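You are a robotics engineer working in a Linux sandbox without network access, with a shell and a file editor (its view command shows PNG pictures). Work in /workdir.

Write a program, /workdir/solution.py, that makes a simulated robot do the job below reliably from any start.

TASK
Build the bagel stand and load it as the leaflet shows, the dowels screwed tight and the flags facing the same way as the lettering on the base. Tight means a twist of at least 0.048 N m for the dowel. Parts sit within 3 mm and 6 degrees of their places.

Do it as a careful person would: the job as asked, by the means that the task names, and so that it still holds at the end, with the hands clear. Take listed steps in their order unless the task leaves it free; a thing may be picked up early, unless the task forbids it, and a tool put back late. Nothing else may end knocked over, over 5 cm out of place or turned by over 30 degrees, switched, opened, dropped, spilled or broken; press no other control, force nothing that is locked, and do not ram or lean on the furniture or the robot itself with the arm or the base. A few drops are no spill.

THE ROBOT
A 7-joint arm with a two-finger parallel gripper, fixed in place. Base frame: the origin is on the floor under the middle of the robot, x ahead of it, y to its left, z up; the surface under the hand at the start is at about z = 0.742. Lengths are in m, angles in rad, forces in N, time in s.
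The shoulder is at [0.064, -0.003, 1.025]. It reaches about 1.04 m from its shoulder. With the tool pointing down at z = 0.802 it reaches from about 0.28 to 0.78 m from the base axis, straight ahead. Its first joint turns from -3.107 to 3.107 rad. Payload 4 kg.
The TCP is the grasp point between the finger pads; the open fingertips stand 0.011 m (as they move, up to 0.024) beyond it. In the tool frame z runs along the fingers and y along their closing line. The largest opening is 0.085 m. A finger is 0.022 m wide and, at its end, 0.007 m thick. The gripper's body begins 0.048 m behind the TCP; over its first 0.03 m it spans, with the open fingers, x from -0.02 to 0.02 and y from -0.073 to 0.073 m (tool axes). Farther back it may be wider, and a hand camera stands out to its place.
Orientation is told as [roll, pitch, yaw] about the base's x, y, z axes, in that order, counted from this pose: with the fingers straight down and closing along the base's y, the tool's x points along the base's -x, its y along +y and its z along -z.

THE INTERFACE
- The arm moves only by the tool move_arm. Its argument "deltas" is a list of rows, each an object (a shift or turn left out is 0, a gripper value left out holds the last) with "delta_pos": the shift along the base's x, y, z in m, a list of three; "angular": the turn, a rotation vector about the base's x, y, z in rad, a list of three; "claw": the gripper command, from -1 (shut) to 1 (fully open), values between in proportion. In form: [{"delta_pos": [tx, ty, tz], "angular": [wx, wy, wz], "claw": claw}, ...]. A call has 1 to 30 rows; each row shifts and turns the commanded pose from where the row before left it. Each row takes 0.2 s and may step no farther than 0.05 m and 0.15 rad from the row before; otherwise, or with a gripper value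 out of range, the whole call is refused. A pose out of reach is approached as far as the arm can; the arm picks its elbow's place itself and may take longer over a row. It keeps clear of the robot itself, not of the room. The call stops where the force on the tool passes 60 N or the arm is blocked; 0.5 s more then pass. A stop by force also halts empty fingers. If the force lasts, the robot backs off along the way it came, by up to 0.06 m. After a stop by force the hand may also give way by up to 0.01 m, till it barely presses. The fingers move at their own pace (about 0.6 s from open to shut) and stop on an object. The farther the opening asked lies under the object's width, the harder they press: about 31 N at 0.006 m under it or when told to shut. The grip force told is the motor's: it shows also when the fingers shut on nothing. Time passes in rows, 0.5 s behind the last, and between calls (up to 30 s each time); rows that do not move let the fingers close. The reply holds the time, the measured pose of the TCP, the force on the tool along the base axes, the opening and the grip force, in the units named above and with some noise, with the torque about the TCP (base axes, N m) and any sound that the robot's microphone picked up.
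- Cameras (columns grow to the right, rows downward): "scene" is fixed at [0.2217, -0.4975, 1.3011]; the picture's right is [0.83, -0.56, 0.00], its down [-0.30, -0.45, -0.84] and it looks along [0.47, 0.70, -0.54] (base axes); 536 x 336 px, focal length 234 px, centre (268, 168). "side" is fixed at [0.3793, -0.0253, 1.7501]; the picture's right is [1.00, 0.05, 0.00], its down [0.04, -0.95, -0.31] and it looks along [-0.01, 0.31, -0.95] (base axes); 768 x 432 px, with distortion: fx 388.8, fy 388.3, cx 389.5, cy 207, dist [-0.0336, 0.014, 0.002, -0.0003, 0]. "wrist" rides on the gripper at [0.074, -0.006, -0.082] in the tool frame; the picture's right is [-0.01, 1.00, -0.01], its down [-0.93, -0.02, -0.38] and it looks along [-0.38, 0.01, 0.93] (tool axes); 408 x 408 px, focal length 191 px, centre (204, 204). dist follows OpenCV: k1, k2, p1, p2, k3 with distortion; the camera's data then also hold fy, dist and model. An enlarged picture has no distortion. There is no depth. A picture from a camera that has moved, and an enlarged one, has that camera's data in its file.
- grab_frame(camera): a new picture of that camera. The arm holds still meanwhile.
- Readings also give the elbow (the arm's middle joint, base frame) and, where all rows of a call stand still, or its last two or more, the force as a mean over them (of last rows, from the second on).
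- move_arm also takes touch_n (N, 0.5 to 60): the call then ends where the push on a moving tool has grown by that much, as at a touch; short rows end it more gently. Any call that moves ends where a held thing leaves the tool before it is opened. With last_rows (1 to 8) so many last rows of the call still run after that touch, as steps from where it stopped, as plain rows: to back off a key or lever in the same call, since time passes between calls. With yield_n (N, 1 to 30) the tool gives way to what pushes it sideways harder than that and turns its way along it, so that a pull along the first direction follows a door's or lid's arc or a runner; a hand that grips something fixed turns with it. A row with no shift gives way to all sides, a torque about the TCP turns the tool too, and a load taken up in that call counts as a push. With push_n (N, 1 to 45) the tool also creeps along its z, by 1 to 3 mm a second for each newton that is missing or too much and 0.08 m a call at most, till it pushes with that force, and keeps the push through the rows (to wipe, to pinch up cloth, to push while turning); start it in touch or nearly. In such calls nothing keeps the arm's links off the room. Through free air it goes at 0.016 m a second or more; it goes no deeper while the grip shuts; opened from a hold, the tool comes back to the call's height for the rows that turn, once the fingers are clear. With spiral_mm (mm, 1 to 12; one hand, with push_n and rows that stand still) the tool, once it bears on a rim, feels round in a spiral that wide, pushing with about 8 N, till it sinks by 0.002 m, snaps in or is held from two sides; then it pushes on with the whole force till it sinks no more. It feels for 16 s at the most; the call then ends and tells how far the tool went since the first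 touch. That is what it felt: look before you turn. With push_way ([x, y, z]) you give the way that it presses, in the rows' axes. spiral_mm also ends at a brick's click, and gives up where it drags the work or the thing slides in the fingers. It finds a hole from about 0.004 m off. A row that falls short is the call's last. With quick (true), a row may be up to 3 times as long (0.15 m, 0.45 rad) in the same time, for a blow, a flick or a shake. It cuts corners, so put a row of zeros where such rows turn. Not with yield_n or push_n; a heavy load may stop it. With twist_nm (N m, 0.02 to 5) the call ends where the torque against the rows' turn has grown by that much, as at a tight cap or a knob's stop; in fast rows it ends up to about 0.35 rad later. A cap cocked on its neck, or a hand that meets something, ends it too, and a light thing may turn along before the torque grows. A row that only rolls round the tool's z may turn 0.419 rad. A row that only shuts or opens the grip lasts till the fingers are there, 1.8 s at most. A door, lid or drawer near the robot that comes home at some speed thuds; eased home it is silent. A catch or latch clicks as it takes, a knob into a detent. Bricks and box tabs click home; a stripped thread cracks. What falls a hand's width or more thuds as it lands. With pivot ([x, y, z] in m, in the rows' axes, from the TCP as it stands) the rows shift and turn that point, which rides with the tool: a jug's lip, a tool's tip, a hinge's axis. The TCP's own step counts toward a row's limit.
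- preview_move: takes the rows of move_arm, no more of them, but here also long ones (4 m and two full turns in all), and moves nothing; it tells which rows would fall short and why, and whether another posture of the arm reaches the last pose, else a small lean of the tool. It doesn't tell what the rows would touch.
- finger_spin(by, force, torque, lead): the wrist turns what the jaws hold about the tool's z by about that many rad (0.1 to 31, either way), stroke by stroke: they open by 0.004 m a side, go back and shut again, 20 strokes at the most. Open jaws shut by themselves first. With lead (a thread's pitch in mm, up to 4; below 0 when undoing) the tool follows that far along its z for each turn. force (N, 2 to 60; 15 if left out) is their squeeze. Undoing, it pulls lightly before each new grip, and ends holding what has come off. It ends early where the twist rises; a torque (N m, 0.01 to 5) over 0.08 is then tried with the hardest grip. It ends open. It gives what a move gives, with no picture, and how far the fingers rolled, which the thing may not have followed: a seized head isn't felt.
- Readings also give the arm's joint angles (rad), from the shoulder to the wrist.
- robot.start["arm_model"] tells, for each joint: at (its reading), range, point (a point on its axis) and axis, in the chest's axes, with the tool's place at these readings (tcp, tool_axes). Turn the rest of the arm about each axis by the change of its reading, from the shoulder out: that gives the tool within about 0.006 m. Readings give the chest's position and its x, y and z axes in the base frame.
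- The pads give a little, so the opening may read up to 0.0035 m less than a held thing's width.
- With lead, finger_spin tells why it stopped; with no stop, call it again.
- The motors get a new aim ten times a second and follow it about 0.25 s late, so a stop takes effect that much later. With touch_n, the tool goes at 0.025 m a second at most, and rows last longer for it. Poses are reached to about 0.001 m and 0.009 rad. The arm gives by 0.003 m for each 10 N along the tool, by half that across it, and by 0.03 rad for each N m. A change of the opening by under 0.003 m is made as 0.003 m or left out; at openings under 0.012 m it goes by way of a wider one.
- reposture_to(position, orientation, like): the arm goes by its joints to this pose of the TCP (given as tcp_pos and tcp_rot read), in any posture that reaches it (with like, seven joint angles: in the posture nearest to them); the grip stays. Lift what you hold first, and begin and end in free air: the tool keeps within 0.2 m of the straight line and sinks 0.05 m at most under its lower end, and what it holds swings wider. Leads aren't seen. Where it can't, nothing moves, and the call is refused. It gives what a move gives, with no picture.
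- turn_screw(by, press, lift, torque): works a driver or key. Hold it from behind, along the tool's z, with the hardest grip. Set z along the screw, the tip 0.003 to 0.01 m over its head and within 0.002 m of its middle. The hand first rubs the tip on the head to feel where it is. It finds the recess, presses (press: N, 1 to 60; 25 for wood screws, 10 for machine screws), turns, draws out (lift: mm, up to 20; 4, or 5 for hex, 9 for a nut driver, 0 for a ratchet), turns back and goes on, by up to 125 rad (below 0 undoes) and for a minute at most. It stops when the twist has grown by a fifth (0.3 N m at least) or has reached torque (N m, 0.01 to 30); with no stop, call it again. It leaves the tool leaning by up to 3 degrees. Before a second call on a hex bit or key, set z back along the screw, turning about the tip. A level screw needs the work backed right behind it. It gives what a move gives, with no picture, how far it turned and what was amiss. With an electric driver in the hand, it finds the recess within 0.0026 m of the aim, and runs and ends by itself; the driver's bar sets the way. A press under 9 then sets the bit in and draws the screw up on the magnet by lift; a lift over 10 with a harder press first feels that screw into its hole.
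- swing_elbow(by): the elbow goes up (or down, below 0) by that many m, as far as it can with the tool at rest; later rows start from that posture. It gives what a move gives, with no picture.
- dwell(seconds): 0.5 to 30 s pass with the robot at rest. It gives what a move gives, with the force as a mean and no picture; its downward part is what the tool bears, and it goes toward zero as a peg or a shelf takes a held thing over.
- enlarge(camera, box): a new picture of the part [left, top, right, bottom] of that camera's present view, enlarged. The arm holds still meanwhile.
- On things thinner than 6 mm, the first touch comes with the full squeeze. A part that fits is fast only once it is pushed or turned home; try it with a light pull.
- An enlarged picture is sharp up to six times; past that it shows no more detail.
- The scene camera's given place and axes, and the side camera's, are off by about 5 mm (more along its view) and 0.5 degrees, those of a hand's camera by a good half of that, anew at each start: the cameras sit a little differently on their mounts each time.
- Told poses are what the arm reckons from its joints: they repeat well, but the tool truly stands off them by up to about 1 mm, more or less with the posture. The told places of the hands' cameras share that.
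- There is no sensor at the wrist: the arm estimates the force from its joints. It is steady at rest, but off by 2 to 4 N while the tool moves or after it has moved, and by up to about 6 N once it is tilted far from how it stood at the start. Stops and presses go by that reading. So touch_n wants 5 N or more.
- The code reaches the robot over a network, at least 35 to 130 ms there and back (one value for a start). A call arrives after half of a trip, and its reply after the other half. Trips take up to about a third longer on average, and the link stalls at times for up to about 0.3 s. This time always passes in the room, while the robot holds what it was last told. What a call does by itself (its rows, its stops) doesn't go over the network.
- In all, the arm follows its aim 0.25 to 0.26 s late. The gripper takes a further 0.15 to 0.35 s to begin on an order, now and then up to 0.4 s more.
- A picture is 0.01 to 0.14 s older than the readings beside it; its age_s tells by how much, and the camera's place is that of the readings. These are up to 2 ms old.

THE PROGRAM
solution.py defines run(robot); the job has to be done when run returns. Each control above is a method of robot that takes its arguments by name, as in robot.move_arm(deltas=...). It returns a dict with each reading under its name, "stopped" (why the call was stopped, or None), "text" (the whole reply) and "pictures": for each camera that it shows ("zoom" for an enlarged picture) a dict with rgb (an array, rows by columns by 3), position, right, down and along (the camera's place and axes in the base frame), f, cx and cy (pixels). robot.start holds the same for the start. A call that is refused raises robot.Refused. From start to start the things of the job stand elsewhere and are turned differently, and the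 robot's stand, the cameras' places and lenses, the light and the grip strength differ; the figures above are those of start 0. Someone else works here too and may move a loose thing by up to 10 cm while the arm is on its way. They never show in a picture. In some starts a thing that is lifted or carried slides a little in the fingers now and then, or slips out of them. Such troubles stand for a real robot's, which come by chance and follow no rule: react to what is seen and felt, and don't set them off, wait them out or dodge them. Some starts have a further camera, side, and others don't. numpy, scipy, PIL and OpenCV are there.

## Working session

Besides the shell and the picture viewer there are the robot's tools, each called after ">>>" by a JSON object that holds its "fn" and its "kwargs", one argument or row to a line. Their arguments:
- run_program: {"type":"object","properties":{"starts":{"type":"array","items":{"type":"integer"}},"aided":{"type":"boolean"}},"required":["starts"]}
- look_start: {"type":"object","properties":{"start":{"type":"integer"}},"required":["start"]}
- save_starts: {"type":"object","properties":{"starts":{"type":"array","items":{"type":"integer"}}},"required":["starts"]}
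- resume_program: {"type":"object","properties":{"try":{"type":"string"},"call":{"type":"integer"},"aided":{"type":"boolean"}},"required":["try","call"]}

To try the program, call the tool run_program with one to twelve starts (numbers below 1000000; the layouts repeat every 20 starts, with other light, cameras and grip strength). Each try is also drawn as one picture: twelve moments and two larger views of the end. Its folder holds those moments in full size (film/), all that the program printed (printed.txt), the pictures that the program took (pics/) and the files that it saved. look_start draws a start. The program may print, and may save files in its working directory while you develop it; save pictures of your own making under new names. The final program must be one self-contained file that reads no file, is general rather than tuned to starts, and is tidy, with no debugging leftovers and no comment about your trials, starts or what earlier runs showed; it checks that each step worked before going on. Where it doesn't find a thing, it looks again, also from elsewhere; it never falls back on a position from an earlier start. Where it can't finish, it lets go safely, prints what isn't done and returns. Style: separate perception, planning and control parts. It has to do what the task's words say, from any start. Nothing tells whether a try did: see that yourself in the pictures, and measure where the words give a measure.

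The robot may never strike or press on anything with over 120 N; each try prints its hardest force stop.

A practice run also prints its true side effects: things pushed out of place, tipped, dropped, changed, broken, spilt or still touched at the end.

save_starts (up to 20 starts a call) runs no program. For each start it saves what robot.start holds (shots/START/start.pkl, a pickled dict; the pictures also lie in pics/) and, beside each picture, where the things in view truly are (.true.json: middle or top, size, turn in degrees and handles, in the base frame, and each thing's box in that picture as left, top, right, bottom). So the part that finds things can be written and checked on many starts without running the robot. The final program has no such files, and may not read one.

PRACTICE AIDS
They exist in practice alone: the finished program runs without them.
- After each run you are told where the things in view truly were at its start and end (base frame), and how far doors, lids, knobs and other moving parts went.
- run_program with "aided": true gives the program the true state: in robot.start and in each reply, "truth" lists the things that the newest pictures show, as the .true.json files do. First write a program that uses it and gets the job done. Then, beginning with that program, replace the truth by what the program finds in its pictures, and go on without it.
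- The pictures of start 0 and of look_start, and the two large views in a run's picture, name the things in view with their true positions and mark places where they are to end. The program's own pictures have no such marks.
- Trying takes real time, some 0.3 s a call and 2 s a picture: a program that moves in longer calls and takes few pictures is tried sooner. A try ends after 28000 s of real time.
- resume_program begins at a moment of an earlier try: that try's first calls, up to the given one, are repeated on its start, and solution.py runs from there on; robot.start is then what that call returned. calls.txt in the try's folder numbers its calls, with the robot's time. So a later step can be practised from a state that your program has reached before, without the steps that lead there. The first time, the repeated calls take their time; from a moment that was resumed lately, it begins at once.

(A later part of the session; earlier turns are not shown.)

```bash
cd /workdir && wc -l src/*.py dev/* 2>/dev/null; cat src/1_geometry.py
```

```text
   293 src/1_geometry.py
   524 src/2_perception.py
   392 src/3_planning.py
   433 src/4_control.py
    38 dev/c1.py
    36 dev/cal.py
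    22 dev/col.py
    32 dev/data.py
    19 dev/e1.py
    19 dev/e2.py
    10 dev/e3.py
    11 dev/e4.py
    18 dev/e5.py
    13 dev/e6.py
     9 dev/e7.py
    23 dev/e8.py
     6 dev/e9.py
    73 dev/harness.py
     3 dev/lg.sh
    76 dev/lib.py
    11 dev/m.py
    18 dev/md.py
     2 dev/mk.sh
    15 dev/mont.py
    18 dev/t1.py
    12 dev/t2.py
    11 dev/t3.py
    24 dev/t4.py
    19 dev/t5.py
    22 dev/t6.py
    18 dev/t7.py
     9 dev/t8.py
    22 dev/t9.py
    15 dev/tr.py
    12 dev/truth.py
  2278 total
"""Build the bagel stand and load it as its leaflet shows.

The file has four parts: geometry (frames and the shapes of things), perception
(pictures to poses), planning (poses to grasps and paths) and control (the job).
Poses are 4 x 4 matrices in the base frame; units are m, rad and N.
"""
import copy
import itertools
from dataclasses import dataclass, field, replace
from functools import cached_property

import cv2
import numpy as np
from scipy.ndimage import maximum_filter
from scipy.optimize import least_squares
from scipy.spatial import ConvexHull
from scipy.spatial.transform import Rotation

# ======================================================================== geometry

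UP = np.array([0.0, 0.0, 1.0])
inverse = np.linalg.inv
norm = np.linalg.norm


def unit(v):
    return v / np.maximum(norm(v, axis=-1, keepdims=True), 1e-12)


def wrap(angle, period=2 * np.pi):
    return (angle + period / 2) % period - period / 2


def toward(angle):
    """The level unit vector with this bearing."""
    return np.array([np.cos(angle), np.sin(angle), 0.0])


def bearing(v):
    return np.arctan2(v[1], v[0])


def angle_between(a, b):
    return np.arctan2(norm(np.cross(a, b)), a @ b)


def turn(rotation_vector):
    return cv2.Rodrigues(np.asarray(rotation_vector, float))[0]


def turn_vector(axes):
    return Rotation.from_matrix(axes).as_rotvec()


def swing(a, b):
    """The shortest rotation vector that takes direction a to direction b."""
    return unit(np.cross(a, b)) * angle_between(a, b)


def pose_of(position=(0, 0, 0), axes=np.eye(3)):
    pose = np.eye(4)
    pose[:3, :3], pose[:3, 3] = axes, position
    return pose


def upright(position, yaw=0.0):
    return pose_of(position, turn(yaw * UP))


def shifted(pose, shift):
    return pose_of(pose[:3, 3] + shift, pose[:3, :3])


def apply(pose, points):
    return np.asarray(points, float) @ pose[:3, :3].T + pose[:3, 3]


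def tilt_of(pose):
    return angle_between(pose[:3, 2], UP)


def level_distance(a, b):
    return norm(a[:2, 3] - b[:2, 3])


def circle(radius, z, count=32):
    angles = np.arange(count) * 2 * np.pi / count
    return np.column_stack([radius * np.cos(angles), radius * np.sin(angles), np.full(count, z)])


def lathe(*profile):
    """Points on a solid of revolution whose profile is given as (radius, z) pairs."""
    return np.vstack([circle(radius, z) for radius, z in profile])


def corners(*spans):
    return np.array(list(itertools.product(*spans)), float)


@dataclass
class Solid:
    """A box with rounded upright edges; with the greatest rounding, a cylinder."""
    pose: np.ndarray
    half: np.ndarray
    rounding: float = 0.0

    def distance(self, points):
        """Signed distance of points from the surface."""
        local = np.abs((points - self.pose[:3, 3]) @ self.pose[:3, :3]) - self.half
        across = self._corner(local[..., 0] + self.rounding, local[..., 1] + self.rounding)
        return self._corner(across - self.rounding, local[..., 2])

    @staticmethod
    def _corner(a, b):
        return np.hypot(np.maximum(a, 0), np.maximum(b, 0)) + np.minimum(np.maximum(a, b), 0)


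def block(length, width, bottom, top):
    return Solid(pose_of((bottom + top) / 2 * UP), np.array([length, width, top - bottom]) / 2)


def cylinder(radius, bottom, top):
    return replace(block(2 * radius, 2 * radius, bottom, top), rounding=radius)


# ---- The kit, at its nominal size. Each part's z runs up its axis as it sits in the stand.

PITCH = 0.09
BASE_LENGTH, BASE_WIDTH, BASE_HEIGHT, INSERT_RADIUS = 0.27, 0.095, 0.030, 0.004
DOWEL_RADIUS, POST_HEIGHT, STUD_RADIUS, STUD_LENGTH = 0.006, 0.135, 0.003, 0.012
THREAD_LEAD_MM, THREAD_TRAVEL = 1.0, 0.004
RACK_FLOOR, RACK_RADIUS, CUP_HEIGHT, CUP_RADIUS = 0.006, 0.03, 0.034, 0.016
COLLAR_RADIUS, COLLAR_HEIGHT, COLLAR_BORE, COLLAR_CHAMFER = 0.027, 0.016, 0.0066, 0.002
BAGEL_RADIUS, BAGEL_HEIGHT, BAGEL_BORE = 0.029, 0.023, 0.009
SOCKET_RADIUS, SOCKET_HEIGHT, SOCKET_DEPTH = 0.013, 0.022, 0.018
PLATE_WIDTH, PLATE_HEIGHT, PLATE_THICKNESS = 0.05, 0.03, 0.004


@dataclass
class Shape:
    """A thing's form: convex pieces and sharp rims to see it by, solids to keep clear of."""
    pieces: list
    solids: list
    rims: list = field(default_factory=list)
    bore: float = 0.0

    def scaled(self, k):
        solids = [Solid(pose_of(s.pose[:3, 3] * k), s.half * k, s.rounding * k)
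                  for s in self.solids]
        return Shape([p * k for p in self.pieces], solids, [r * k for r in self.rims],
                     self.bore * k)

    @cached_property
    def points(self):
        return np.vstack(self.pieces)

    @property
    def bottom(self):
        return self.points[:, 2].min()

    @property
    def height(self):
        return np.ptp(self.points[:, 2])

    def solids_at(self, pose):
        return [replace(solid, pose=pose @ solid.pose) for solid in self.solids]

    def resting(self, axes, level):
        """The pose, over the origin, in which it rests on that level with these axes."""
        return pose_of((level - (self.points @ axes[2]).min()) * UP, axes)


def base_shape():
    """Origin: the middle hole. The lettering is on the side toward -y."""
    x, y = np.array([-0.5, 0.5]) * BASE_LENGTH, np.array([-0.5, 0.5]) * BASE_WIDTH
    return Shape([corners(x, y, (-BASE_HEIGHT, 0))],
                 [block(BASE_LENGTH, BASE_WIDTH, -BASE_HEIGHT, 0)], [corners(x, y, (0,))])


def dowel_shape():
    """Origin: the middle of its top."""
    shaft = lathe((DOWEL_RADIUS, -POST_HEIGHT), (DOWEL_RADIUS, -0.005), (0.004, 0))
    foot = -POST_HEIGHT - STUD_LENGTH
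    stud = lathe((STUD_RADIUS, -POST_HEIGHT), (STUD_RADIUS, foot + 0.001), (0.002, foot))
    return Shape([shaft, stud], [cylinder(DOWEL_RADIUS, -POST_HEIGHT, 0)])


def collar_shape():
    """Origin: its middle."""
    top = COLLAR_HEIGHT / 2
    rims = [circle(COLLAR_RADIUS, top), circle(COLLAR_BORE + COLLAR_CHAMFER, top),
            circle(COLLAR_BORE, top - COLLAR_CHAMFER)]
    return Shape([lathe((COLLAR_RADIUS, -top), (COLLAR_RADIUS, top))],
                 [cylinder(COLLAR_RADIUS, -top, top)], rims, COLLAR_BORE)


def bagel_shape():
    """Origin: its middle."""
    top, tube = BAGEL_HEIGHT / 2, (BAGEL_RADIUS - BAGEL_BORE) / 2
    section = circle(1, 0, 20)[:, [0, 2, 1]] * [tube, 0, top] + [BAGEL_BORE + tube, 0, 0]
    sections = [section @ turn(a * UP).T for a in np.linspace(0, 2 * np.pi, 25)]
    return Shape([np.vstack(pair) for pair in zip(sections, sections[1:])],
                 [cylinder(BAGEL_RADIUS, -top, top)], bore=BAGEL_BORE)


def flag_shape():
    """Origin: where the plate meets the socket. The plate runs along x."""
    x, y = np.array([-0.5, 0.5]) * PLATE_WIDTH, np.array([-0.5, 0.5]) * PLATE_THICKNESS
    socket = lathe((SOCKET_RADIUS, -SOCKET_HEIGHT), (SOCKET_RADIUS, 0))
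    return Shape([socket, corners(x, y, (0, PLATE_HEIGHT))],
                 [cylinder(SOCKET_RADIUS, -SOCKET_HEIGHT, 0),
                  block(PLATE_WIDTH, PLATE_THICKNESS, 0, PLATE_HEIGHT)])


def kit_shapes(scale):
    makers = dict(base=base_shape, dowel=dowel_shape, collar=collar_shape, bagel=bagel_shape,
                  flag=flag_shape)
    return {kind: make().scaled(scale) for kind, make in makers.items()}


@dataclass(eq=False)
class Thing:
    """A shape at a pose. Below the height hidden_under, it is inside something else."""
    kind: str
    colour: str
    shape: Shape
    pose: np.ndarray
    match: float = 0.0
    hidden_under: float = 0.0

    @property
    def position(self):
        return self.pose[:3, 3]

    @property
    def points(self):
        return apply(self.pose, self.shape.points)

    @property
    def middle(self):
        return (self.points.min(axis=0) + self.points.max(axis=0)) / 2

    @property
    def pieces(self):
        return [apply(self.pose, piece) for piece in self.shape.pieces]

    @property
    def solids(self):
        return self.shape.solids_at(self.pose)

    def at(self, pose):
        return replace(self, pose=pose)

    def spun(self, angle):
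        """The thing turned about its own axis."""
        return self.at(self.pose @ upright((0, 0, 0), angle))


# ---- The hand, in the tool frame. The camera stands out toward +x.

MAX_OPENING, PAD_HALF_WIDTH, PAD_LENGTH = 0.085, 0.011, 0.0375


def hand_axes(heading, lean=0.0):
    """Tool axes with the camera's side toward heading and the fingers leaning out that way."""
    x = np.cos(lean) * toward(heading) + np.sin(lean) * UP
    z = np.sin(lean) * toward(heading) - np.cos(lean) * UP
    return np.column_stack([x, toward(heading - np.pi / 2), z])


def finger_reach(opening):
    """How far the fingertips stand beyond the TCP; they swing forward as they shut."""
    return np.interp(opening, [0.0, 0.02, 0.035, 0.052, 0.07, MAX_OPENING],
                     [0.024, 0.0238, 0.0227, 0.0203, 0.0161, 0.011])


def finger_pieces(opening):
    """Convex pieces of both fingers with their links, each as the corners of a sheared box."""
    tip, inner, pad = finger_reach(opening), opening / 2, (-PAD_HALF_WIDTH, PAD_HALF_WIDTH)
    root = tip - PAD_LENGTH

    def link(x, near, near_z, far, far_z):
        return np.array([(a, y[k], z) for a in (-x, x) for k in (0, 1)
                         for y, z in ((far, far_z), (near, near_z))])

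    finger = [corners(pad, (inner, inner + 0.007), (root, tip)),
              corners(pad, (inner + 0.007, inner + 0.014), (root, tip - 0.004)),
              link(0.015, (inner, inner + 0.016), root, (inner, inner + 0.033), root - 0.01),
              link(0.019, (inner, inner + 0.033), root - 0.01, (0.01, 0.066 + inner / 6), -0.085)]
    return finger + [piece * [1, -1, 1] for piece in finger]


PALM = corners((-0.02, 0.02), (-0.03, 0.03), (-0.1, -0.048))
```

```bash
cd /workdir && cat src/2_perception.py
```

```text
# ====================================================================== perception

# Colour classes: least and most hue (degrees), least saturation, least and most value.
COLOURS = dict(wood=(0, 52, 0.30, 0.05, 0.80), beech=(18, 56, 0.22, 0.15, 9),
               golden=(24, 58, 0.25, 0.25, 9), brown=(-25, 32, 0.22, 0.04, 0.62),
               lime=(56, 102, 0.28, 0.15, 9), yellow=(26, 60, 0.40, 0.22, 9),
               red=(-35, 19, 0.42, 0.16, 9), green=(96, 170, 0.34, 0.08, 0.80))
KIT_COLOURS = dict(dowel=("beech",), collar=("white",), bagel=("golden", "brown", "lime"),
                   flag=("yellow", "red", "green"))
MAP_CELL = 0.002
FAIR_MATCH, SURE_MATCH = 0.55, 0.72


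def told_pose(picture):
    axes = np.column_stack([picture[name] for name in ("right", "down", "along")])
    return pose_of(picture["position"], turn(turn_vector(axes)))


def hull_of(pixels):
    """Indices of the pixels on their convex hull, in order."""
    return cv2.convexHull(pixels.astype(np.float32), returnPoints=False)[:, 0]


def paint_hulls(size, clouds):
    mask = np.zeros(size, np.uint8)
    for pixels in clouds:
        polygon = np.clip(pixels[hull_of(pixels)], -3e4, 3e4)
        cv2.fillConvexPoly(mask, np.round(polygon).astype(np.int32), 1)
    return mask


def sample(image, pixels):
    """Values of an image at fractional pixels; zero outside of it."""
    grid = pixels.reshape(len(pixels), -1, 2).astype(np.float32)
    values = cv2.remap(image, grid, None, cv2.INTER_LINEAR)
    return values.reshape(pixels.shape[:-1] + image.shape[2:])


def paper_colour(rgb):
    """The colour cast of a picture, from its palest pixels that are not burnt out."""
    pixels = rgb.reshape(-1, 3).astype(np.float32)
    pixels = pixels[pixels.max(1) <= max(248, np.percentile(pixels.max(1), 10))]
    pale = np.median(pixels[pixels.min(1) >= np.percentile(pixels.min(1), 75)], axis=0) + 1
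    return pale / pale.mean()


class View:
    """A picture of the hand's camera, with its true pose and the region that the hand hides."""

    def __init__(self, picture, mount_error, cast, hand_pieces):
        self.picture, self.cast = picture, cast
        self.pose = told_pose(picture) @ mount_error
        self.eye, self.f = self.pose[:3, 3], picture["f"]
        self.centre = np.array([picture["cx"], picture["cy"]]) - 0.5
        self.free = np.pad(np.ones(np.subtract(picture["rgb"].shape[:2], 2), np.float32), 1)
        self._hide(hand_pieces)
        self._masks = {}

    def _hide(self, pieces):
        hidden = paint_hulls(self.free.shape, [self.project(piece) for piece in pieces])
        margin = 2 * int(0.006 * self.f) + 3
        self.free = self.free * (1 - cv2.dilate(hidden, np.ones((margin, margin))))

    def without(self, things):
        """The same view with the regions of these things left out."""
        view = copy.copy(self)
        view._hide([piece for thing in things for piece in thing.pieces])
        return view

    @cached_property
    def rgb(self):
        balanced = self.picture["rgb"] / (255 * self.cast)
        return cv2.GaussianBlur(balanced.astype(np.float32), (0, 0), 0.7)

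    @cached_property
    def hsv(self):
        """Hue from -90 to 270 degrees, saturation, and value against the picture's white."""
        hue, saturation, value = cv2.split(cv2.cvtColor(self.rgb, cv2.COLOR_RGB2HSV))
        white = max(np.percentile(self.rgb.min(axis=2), 90), 0.6)
        return (hue + 90) % 360 - 90, saturation, value / np.float32(white)

    def mask(self, colour):
        if colour not in self._masks:
            hue, saturation, value = self.hsv
            if colour == "white":
                found = (saturation < 0.2) & (value > 0.4)
            else:
                first, last, strong, dark, light = COLOURS[colour]
                found = ((hue > first) & (hue < last) & (saturation > strong)
                         & (value > dark) & (value < light))
            self._masks[colour] = found.astype(np.float32)
        return self._masks[colour]

    def project(self, points):
        local = (points - self.eye) @ self.pose[:3, :3]
        return self.centre + self.f * local[..., :2] / np.maximum(local[..., 2:], 0.004)

    def rays(self, pixels):
        flat = (np.asarray(pixels, float) - self.centre) / self.f
        return unit(flat @ self.pose[:3, :2].T + self.pose[:3, 2])

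    def on_level(self, pixels, z):
        rays = self.rays(pixels)
        return self.eye + rays * (z - self.eye[2]) / rays[..., 2:]

    def sees(self, points):
        return sample(self.free, self.project(points)) > 0.99

    def pixel_size(self, point):
        return max((point - self.eye) @ self.pose[:3, 2], 0.02) / self.f


# ---- Fitting a shape's outline to the edges in pictures.

def outline(thing, view, count=110):
    """Points along the outline that the view shows of a thing, with their outward normals."""
    pieces = thing.pieces
    from_above = apply(inverse(thing.pose), view.eye)[2] > thing.shape.points[:, 2].max()
    rims = [apply(thing.pose, rim) for rim in thing.shape.rims if from_above]
    pixels = view.project(thing.points)
    origin, zoom = pixels.min(axis=0), 400 / max(np.ptp(pixels, axis=0).max(), 1)

    def drawn(points):
        return (view.project(points) - origin) * zoom + 10

    def border(cloud):
        flat = drawn(cloud)
        order = hull_of(flat)
        order = np.append(order, order[0])
        loop = cloud[order]
        run = np.append(0, np.cumsum(norm(np.diff(flat[order], axis=0), axis=1)))
        steps = max(int(run[-1] * count / 1200), 4)
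        place = np.interp((np.arange(steps) + 0.5) * run[-1] / steps, run, np.arange(len(run)))
        a, b = loop[place.astype(int)], loop[np.minimum(place.astype(int) + 1, len(loop) - 1)]
        points = a + (b - a) * (place % 1)[:, None]
        normals = unit(np.cross(a - view.eye, b - a))
        return points, normals * np.sign(np.sum(normals * (points - cloud.mean(0)), 1))[:, None]

    points, normals = map(np.vstack, zip(*map(border, pieces)))
    body = paint_hulls((420, 420), [drawn(piece) for piece in pieces])
    outward = unit(drawn(points + 0.001 * normals) - drawn(points))
    bare = sample(body, drawn(points) + 2 * outward) == 0
    points, normals = map(np.vstack, zip((points[bare], normals[bare]), *map(border, rims)))
    exposed = points[:, 2] > thing.hidden_under
    seen = exposed & view.sees(points + 0.001 * normals) & view.sees(points - 0.001 * normals)
    return points[seen], normals[seen], seen.sum() / max(exposed.sum(), 20)


def edges_across(view, points, normals, reach, keep=4):
    """For each point, the offsets along its normal and the weights of the strongest edges."""
    step = max(0.6 * view.pixel_size(points.mean(axis=0)), reach / 30)
    offsets = step * np.arange(-int(reach / step) - 4, int(reach / step) + 5)
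    lines = points[:, None] + offsets[:, None] * normals[:, None]
    along = unit(np.cross(normals, points - view.eye))[:, None] * max(step, 0.0004)
    colours = sum(sample(view.rgb, view.project(lines + k * along)) for k in (-1, 0, 1)) / 3
    visible = view.sees(lines)
    change = norm(colours[:, 2:] - colours[:, :-2], axis=2) * visible[:, 2:] * visible[:, :-2]
    before, middle, after = change[:, :-2], change[:, 1:-1], change[:, 2:]
    peaks = middle * ((middle > before) & (middle >= after))
    between = 0.5 * (after - before) / np.maximum(2 * middle - before - after, 1e-6)
    best = np.argsort(-peaks, axis=1)[:, :keep]
    strength = np.take_along_axis(peaks, best, 1)
    places = np.take_along_axis(offsets[2:-2] + step * np.clip(between, -1, 1), best, 1)
    grain = np.clip(3.5 * np.percentile(middle[middle > 0], 25) if middle.any() else 0, 0.02, 0.06)
    clear = strength ** 3 / (strength ** 3 + grain ** 3)
    return places, clear * (0.6 + 0.4 * strength / np.maximum(strength[:, :1], 1e-6))


def slack(shift=0.0, rise=0.0, tilt=0.0, yaw=0.0):
    """How far a guessed pose may be off: spreads of its shift and turn in the base's axes."""
    return np.diag([shift, shift, rise, tilt, tilt, yaw])


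def edge_evidence(thing, views, spread, share):
    """Outline points' sensitivities to a change of pose, their edges and their precision."""
    found = []
    for view in views:
        points, normals, seen = outline(thing, view)
        if seen < 0.15:
            continue
        gains = np.hstack([normals, np.cross(points - thing.position, normals)]) @ spread
        precision = max(0.0003, 0.6 * view.pixel_size(thing.position))
        reach = 3 * precision + 2.5 * share * np.percentile(norm(gains, axis=1), 90)
        found.append((gains, *edges_across(view, points, normals, reach),
                      np.full(len(points), precision)))
    return [np.concatenate(column) for column in zip(*found)]


def snap_to_edges(evidence, moved, share, tries):
    """The change of pose, in units of its spread, that lays the outline on most edges."""
    gains, places, weights, precision = evidence
    change = np.random.default_rng(0).normal(size=(tries, gains.shape[1])) * share
    change[0] = 0
    blur = 0.5 * share * np.median(norm(gains, axis=1))
    trust = min(1.0, 60 / len(gains))
    for fade in (1, 0.7, 0.5, 0.3, 0.2, 0.1, 0, 0, 0):
        width = np.hypot(precision, fade * blur)
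        misses = places - (change @ gains.T)[..., None]
        pull = weights * np.exp(-0.5 * (misses / width[:, None]) ** 2)
        total = pull.sum(axis=2)
        aim = (pull * places).sum(axis=2) / np.maximum(total, 1e-9)
        weighted = (trust * total / (total + 0.2) / width ** 2)[:, None] * gains.T
        change = np.linalg.solve(weighted @ gains + np.eye(gains.shape[1]),
                                 weighted @ aim[..., None] - moved[:, None])[..., 0]
    merit = pull.max(axis=2).mean(axis=1) - 0.004 * np.sum((moved + change) ** 2, axis=1)
    return change[np.argmax(merit)]


def edge_share(thing, view, points, normals):
    """The share of these outline points that lie on an edge of the picture."""
    near = 0.0007 + 0.7 * view.pixel_size(thing.position)
    places, weights = edges_across(view, points, normals, 3 * near, keep=3)
    return (weights * np.exp(-0.5 * (places / near) ** 4)).max(axis=1).mean()


def colour_share(thing, view):
    """The share of a thing's silhouette that has its colour."""
    floor = [-np.inf, -np.inf, thing.hidden_under]
    body = paint_hulls(view.free.shape, [view.project(np.maximum(p, floor)) for p in thing.pieces])
    depth = cv2.distanceTransform(body, cv2.DIST_L2, 3) * view.free
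    core = depth > min(2 + 0.0007 / view.pixel_size(thing.position), 0.6 * depth.max())
    return view.mask(thing.colour)[core].sum() / max(core.sum(), 1)


def evenness(ring, view):
    """1 where a ring's face changes gently all the way round, 0 where it has holes or print."""
    side = np.sign((view.eye - ring.position) @ ring.pose[:3, 2])
    radius = (ring.shape.bore + ring.shape.solids[0].half[0]) / 2
    crest = apply(ring.pose, circle(radius, side * ring.shape.height / 2, 48))
    light, seen = sample(view.rgb, view.project(crest)).max(axis=1) + 0.1, view.sees(crest)
    jumps = np.abs(light - np.roll(light, 2)) * (seen & np.roll(seen, 2)) / light.max()
    return np.interp(np.percentile(jumps, 88), [0.2, 0.45], [1, 0])


def match_of(thing, views):
    """0 to 1: how well the views bear out a thing's outline and colour."""
    usual_edges, usual_colour = dict(bagel=(0.82, 0.9), dowel=(0.85, 0.9),
                                     flag=(1.0, 0.7)).get(thing.kind, (0.95, 0.85))
    merits, weights = [], []
    for view in views:
        points, normals, seen = outline(thing, view)
        if seen > 0.15:
            merits.append(min(1.0, edge_share(thing, view, points, normals) / usual_edges)
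                          * min(1.0, colour_share(thing, view) / usual_colour)
                          * (evenness(thing, view) if thing.shape.bore else 1))
            weights.append(seen)
    return float(np.dot(merits, weights) / max(sum(weights), 0.3))


def fit(guess, views, spread):
    """The thing moved from its guessed pose to where the views show it, with its match."""
    thing, moved = guess, np.zeros(spread.shape[1])
    for share, tries in ((1.0, 40), (0.35, 12), (0.1, 1)):
        evidence = edge_evidence(thing, views, spread, share)
        if not evidence:
            return replace(guess, match=0.0)
        change = snap_to_edges(evidence, moved, share, tries)
        moved, step = moved + change, spread @ change
        thing = thing.at(pose_of(thing.position + step[:3], turn(step[3:]) @ thing.pose[:3, :3]))
    return replace(thing, match=match_of(thing, views))


# ---- Finding things without a guess.

class TableMap:
    """Several views laid over one another on level planes round a point of the table."""

    def __init__(self, views, middle, radius, cell=MAP_CELL):
        self.views, self.cell = views, cell
        self.corner, self.size = middle[:2] - radius, int(2 * radius / cell)
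        self._layers = {}

    def lay_out(self, view, image, z):
        plane = np.array([[self.cell, 0, self.corner[0]], [0, self.cell, self.corner[1]],
                          [0, 0, z]]) - np.outer(view.eye, UP)
        lens = np.array([[view.f, 0, view.centre[0]], [0, view.f, view.centre[1]], UP])
        return cv2.warpPerspective(image, lens @ view.pose[:3, :3].T @ plane, (self.size,) * 2,
                                   flags=cv2.INTER_LINEAR | cv2.WARP_INVERSE_MAP)

    def blend(self, images, z):
        """The mean and the least of what the views show at each cell of a level."""
        seen = np.array([self.lay_out(view, view.free, z) > 0.99 for view in self.views])
        values = np.array([self.lay_out(*pair, z) for pair in zip(self.views, images)])
        mean = (values * seen).sum(axis=0) / np.maximum(seen.sum(axis=0), 1)
        return mean.astype(np.float32), np.where(seen, values, np.float32(1)).min(axis=0)

    def layer(self, colour, z):
        key = colour, round(z, 3)
        if key not in self._layers:
            self._layers[key] = self.blend([view.mask(colour) for view in self.views], z)
        return self._layers[key]

    def stencil(self, thing, z):
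        """Which cells round the origin a thing fills at a level, and which lie just outside."""
        half = int((norm(thing.points[:, :2], axis=1).max() + 0.014) / self.cell)
        x, y = np.meshgrid(*[np.arange(-half, half + 1) * self.cell] * 2)
        cells = np.dstack([x, y, np.full_like(x, z)])
        gap = np.min([solid.distance(cells) for solid in thing.solids], axis=0)
        bore = np.hypot(x, y) - thing.shape.bore if thing.shape.bore else np.ones_like(x)
        areas = [(gap < 0.0003) & (bore > 0.002), (gap > 0.005) & (gap < 0.012), bore < -0.0025]
        return [(area / area.sum()).astype(np.float32) for area in areas if area.any()]

    def likeness(self, thing, z):
        """For each cell, how well the thing's section at a level fits when it stands there."""
        inside, *outside = self.stencil(thing, z)
        mean, least = self.layer(thing.colour, z)
        filled = cv2.filter2D(mean, -1, inside)
        if thing.colour == "white":
            light = self.blend([view.hsv[2] for view in self.views], z)[0]
            face, hole = cv2.filter2D(light, -1, inside), cv2.filter2D(light, -1, outside[1])
            uneven = np.sqrt(np.abs(cv2.filter2D(light ** 2, -1, inside) - face ** 2))
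            return filled * np.tanh(4 * (face - hole - 2 * uneven)) * (face > 0.75)
        return filled - np.mean([cv2.filter2D(least, -1, area) for area in outside], axis=0)

    def candidates(self, thing, levels, yaws, most, least=0.35):
        """The likeliest places for a thing that is given as it would rest over the origin."""
        turned = [thing.at(upright((0, 0, 0), yaw) @ thing.pose) for yaw in yaws]
        scores = np.array([np.mean([self.likeness(t, z) for z in levels], axis=0) for t in turned])
        best = scores.max(axis=0)
        peaks = np.argwhere((best == maximum_filter(best, int(0.04 / self.cell))) & (best > least))
        found = []
        for row, column in sorted(peaks, key=lambda cell: -best[tuple(cell)]):
            guess = turned[np.argmax(scores[:, row, column])]
            shift = np.append(self.corner + self.cell * np.array([column, row]), 0)
            guess = replace(guess, pose=shifted(guess.pose, shift), match=best[row, column])
            if all(level_distance(guess.pose, other.pose) > 0.02 for other in found):
                found.append(guess)
            if len(found) == most:
                break
        return found


def half_turn(steps):
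    return np.arange(steps) * np.pi / steps


def base_candidates(views, middle, table, shape):
    """Where the base may be, the likeliest first; which end is which stays open."""
    base = Thing("base", "wood", shape, shape.resting(np.eye(3), table))
    chart = TableMap(views, middle, 0.6, 2 * MAP_CELL)
    return chart.candidates(base, [base.position[2] - 0.002], half_turn(36), 3, 0.55)


def find_insert(view, guess, reach):
    """The pixel at the middle of the base's dark hole nearest to the guess, or None."""
    grey = view.rgb[..., :2].mean(axis=2)
    dark = (grey < 0.5 * np.median(grey[view.mask("wood") > 0] if view.mask("wood").any() else 0))
    holes = []
    for contour in cv2.findContours(dark.astype(np.uint8), cv2.RETR_LIST, cv2.CHAIN_APPROX_NONE)[0]:
        if len(contour) < 12:
            continue
        rim = (1000 * (view.on_level(contour[:, 0], guess[2]) - guess))[:, :2].astype(np.float32)
        middle, sizes, _ = cv2.fitEllipse(rim)
        radii = np.array(sizes) / 2000 / INSERT_RADIUS
        smooth = abs(cv2.contourArea(rim) - np.pi * np.prod(sizes) / 4) < 0.05 * np.prod(sizes)
        if smooth and 0.6 < radii.min() and radii.max() < min(1.3, 1.2 * radii.min()):
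            holes.append(np.append(middle, 0) / 1000)
    nearest = min(holes, key=norm, default=None)
    return None if nearest is None or norm(nearest) > reach else view.project(guess + nearest)


def hole_places(base_pose, scale):
    return apply(base_pose, np.outer([-1, 0, 1], [PITCH * scale, 0, 0]))


def calibrate(sightings, base_pose):
    """The base's pose, the kit's scale and the camera's mount error that explain the sightings.

    A sighting is (view, number of the hole, its pixel). The worst miss is returned as well.
    """
    first = np.concatenate([base_pose[:3, 3], [bearing(base_pose[:3, 0]), 1], np.zeros(6)])
    doubt = np.array([0.02, 0.02, 0.01, 0.2, 0.05] + [0.003, 0.003, 0.005] + [0.005] * 3)

    def unpack(x):
        return upright(x[:3], x[3]), x[4], pose_of(x[5:8], turn(x[8:]))

    def misses(x):
        pose, scale, mount_error = unpack(x)
        holes, errors = hole_places(pose, scale), []
        for view, number, pixel in sightings:
            local = apply(inverse(told_pose(view.picture) @ mount_error), holes[number])
            errors.extend(local[:2] - local[2] * (pixel - view.centre) / view.f)
        return np.array(errors)

    best = least_squares(lambda x: np.append(misses(x) / 0.0002, (x - first) / doubt), first,
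                         x_scale=doubt, loss="soft_l1", f_scale=2).x
    return *unpack(best), np.abs(misses(best)).max()


def side_face(base, side):
    """A grid of points on the middle of the base's long side toward +y (1) or -y (-1)."""
    length, width, height = 2 * base.shape.solids[0].half
    x, z = np.meshgrid(np.linspace(-0.2, 0.2, 200) * length, np.linspace(-0.2, -0.8, 24) * height)
    return apply(base.pose, np.dstack([x, np.full_like(x, side * width / 2), z]))


def lettering_score(view, face):
    """How strongly light and dark strokes alternate all along a side of the base."""
    grey = sample(view.rgb, view.project(face)).min(axis=2)
    strokes = np.abs(cv2.blur(grey, (3, 5)) - cv2.blur(grey, (17, 5)))
    return float(np.median(strokes.mean(axis=0).reshape(10, -1).mean(axis=1)))


RESTING_SLACK = dict(dowel=slack(0.004, 0.001, tilt=0.04), collar=slack(0.003, 0.0005),
                     bagel=slack(0.003, 0.0002), flag=slack(0.003, 0.0005, yaw=0.2))


def share_seen(view, thing):
    return view.sees(thing.points[::3]).mean()


def refine(guess, views, spread, yaws=(0,)):
    """The best fit to those views that show the thing, from a guess that may be turned wrongly."""
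    views = sorted(views, key=lambda view: -share_seen(view, guess))[:4]
    if share_seen(views[0], guess) < 0.6:
        return replace(guess, match=0.0)
    starts = [guess.at(pose_of(guess.position, turn(yaw * UP) @ guess.pose[:3, :3])) for yaw in yaws]
    best = max((fit(start, views, spread) for start in starts), key=lambda thing: thing.match)
    if 0.25 < best.match < SURE_MATCH:
        best = max(best, fit(best, views, spread), key=lambda thing: thing.match)
    return best


def find_standing(chart, part, level):
    """Parts like this one that stand on a level the right way up; dowels stand in their rack."""
    part, yaws, most = part.at(part.shape.resting(np.eye(3), level)), [0], 6
    sections = dict(dowel=(0.45, 0.65, 0.85, 1.0), collar=(0.9,), bagel=(0.55,),
                    flag=(0.2, 0.55, 0.9))[part.kind]
    if part.kind == "dowel":
        part = replace(part, pose=shifted(part.pose, RACK_FLOOR * UP), hidden_under=level + CUP_HEIGHT)
    if part.kind == "flag":
        yaws, most = half_turn(12), 4
    guesses = chart.candidates(part, level + np.array(sections) * part.shape.height, yaws, most, 0.3)
    return [refine(guess, chart.views, RESTING_SLACK[part.kind], yaws[::4]) for guess in guesses]


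def overlap(a, b):
    """Whether two things, as they were found, claim the same room."""
    return any(np.min(solid.distance(other.middle[None])) < 0.003
               for one, other in ((a, b), (b, a)) for solid in one.solids)


def best_distinct(things):
    """The things that match fairly well, without those that overlap a better one."""
    kept = []
    for thing in sorted(things, key=lambda thing: -thing.match):
        if thing.match > FAIR_MATCH and not any(overlap(thing, other) for other in kept):
            kept.append(thing)
    return kept


def kit_parts(shapes):
    return [Thing(kind, colour, shapes[kind], np.eye(4))
            for kind, colours in KIT_COLOURS.items() for colour in colours]


# ---- Reading the leaflet's "from above" panel. The page is measured in widths of that panel.

PANEL_HEIGHT, PAGE_SIZE, PAGE_MIDDLE = 0.345, np.array([2.37, 1.72]), np.array([-0.56, 0.75])
PANEL_FOOT, PAGE_LEAN = 0.0167, 0.51


@dataclass
class Leaflet:
    """The colours of the bagels and flags on the posts from left to right, and the board."""
    bagels: tuple
    flags: tuple
    board: list
    match: float


def dark_quadrangles(view):
    """Corners of the dark four-sided patches that lie wholly in a view."""
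    _, saturation, value = view.hsv
    dark = (value * (1 - saturation) < 0.4).astype(np.uint8)
    dark = cv2.morphologyEx(dark, cv2.MORPH_OPEN, np.ones((3, 3)))
    for contour in cv2.findContours(dark, cv2.RETR_LIST, cv2.CHAIN_APPROX_NONE)[0]:
        rough = cv2.approxPolyDP(contour, 0.025 * cv2.arcLength(contour, True), True)[:, 0]
        pixels = contour[:, 0].astype(np.float32)
        if len(rough) != 4 or cv2.contourArea(contour) < 1200 or sample(view.free, pixels).min() < 1:
            continue
        sides = []
        for a, b in zip(rough, np.roll(rough, -1, axis=0)):
            along = (pixels - a) @ unit(b - a) / norm(b - a)
            off = norm(pixels - a - np.outer(along, b - a), axis=1)
            on_side = np.vstack([pixels[(np.abs(along - 0.5) < 0.4) & (off < 5)], a, b])
            dx, dy, x, y = cv2.fitLine(on_side, cv2.DIST_HUBER, 0, 0.01, 0.01)[:, 0]
            sides.append(np.cross([x, y, 1], [dx, dy, 0]))
        crossings = np.cross(np.roll(sides, 1, axis=0), sides)
        yield crossings[:, :2] / crossings[:, 2:]


def colour_order(view, page, radius, colours):
    """Which colour each of the panel's three discs has at a radius, and how clearly so."""
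    ring = circle(radius, 0)
    ring = ring[np.abs(ring[:, 1]) > 0.4 * radius]
    discs = [cv2.perspectiveTransform((ring[None, :, :2] + [x, PANEL_HEIGHT / 2]), page)[0]
             for x in (-1 / 3, 0, 1 / 3)]
    return max((np.mean([sample(view.mask(colour), disc) for colour, disc in zip(order, discs)]),
                order) for order in itertools.permutations(colours))


def read_leaflets(view, table):
    """What the view shows of panels with three loaded posts, on a board that stands on the table."""
    panel = np.array([[-0.5, 0, 0], [0.5, 0, 0], [0.5, PANEL_HEIGHT, 0], [-0.5, PANEL_HEIGHT, 0]])
    for quadrangle, first in itertools.product(dark_quadrangles(view), range(4)):
        pixels = np.roll(quadrangle, first, axis=0)
        left, right = view.on_level(pixels[:2], table + PANEL_FOOT)
        width = norm(right - left)
        pose = pose_of((left + right) / 2,
                       turn(bearing(right - left) * UP) @ turn([np.pi / 2 - PAGE_LEAN, 0, 0]))
        miss = np.abs(view.project(apply(pose, panel * width)) - pixels).max()
        if not 0.1 < width < 0.3 or miss > 0.12 * norm(pixels[1] - pixels[0]):
            continue
        page = cv2.getPerspectiveTransform(np.float32(panel[:, :2]), np.float32(pixels))
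        bagel_match, bagels = colour_order(view, page, 0.075, KIT_COLOURS["bagel"])
        flag_match, flags = colour_order(view, page, 0.022, KIT_COLOURS["flag"])
        middle, half = PAGE_MIDDLE * width, PAGE_SIZE * width / 2
        board = [Solid(pose @ pose_of([*middle, -0.002]), np.append(half, 0.006)),
                 Solid(pose @ pose_of([*middle, -0.04]), np.append(half - 0.03, 0.03))]
        if min(bagel_match, flag_match) > FAIR_MATCH:
            yield Leaflet(bagels, flags, board, bagel_match + flag_match - miss / 20)
```

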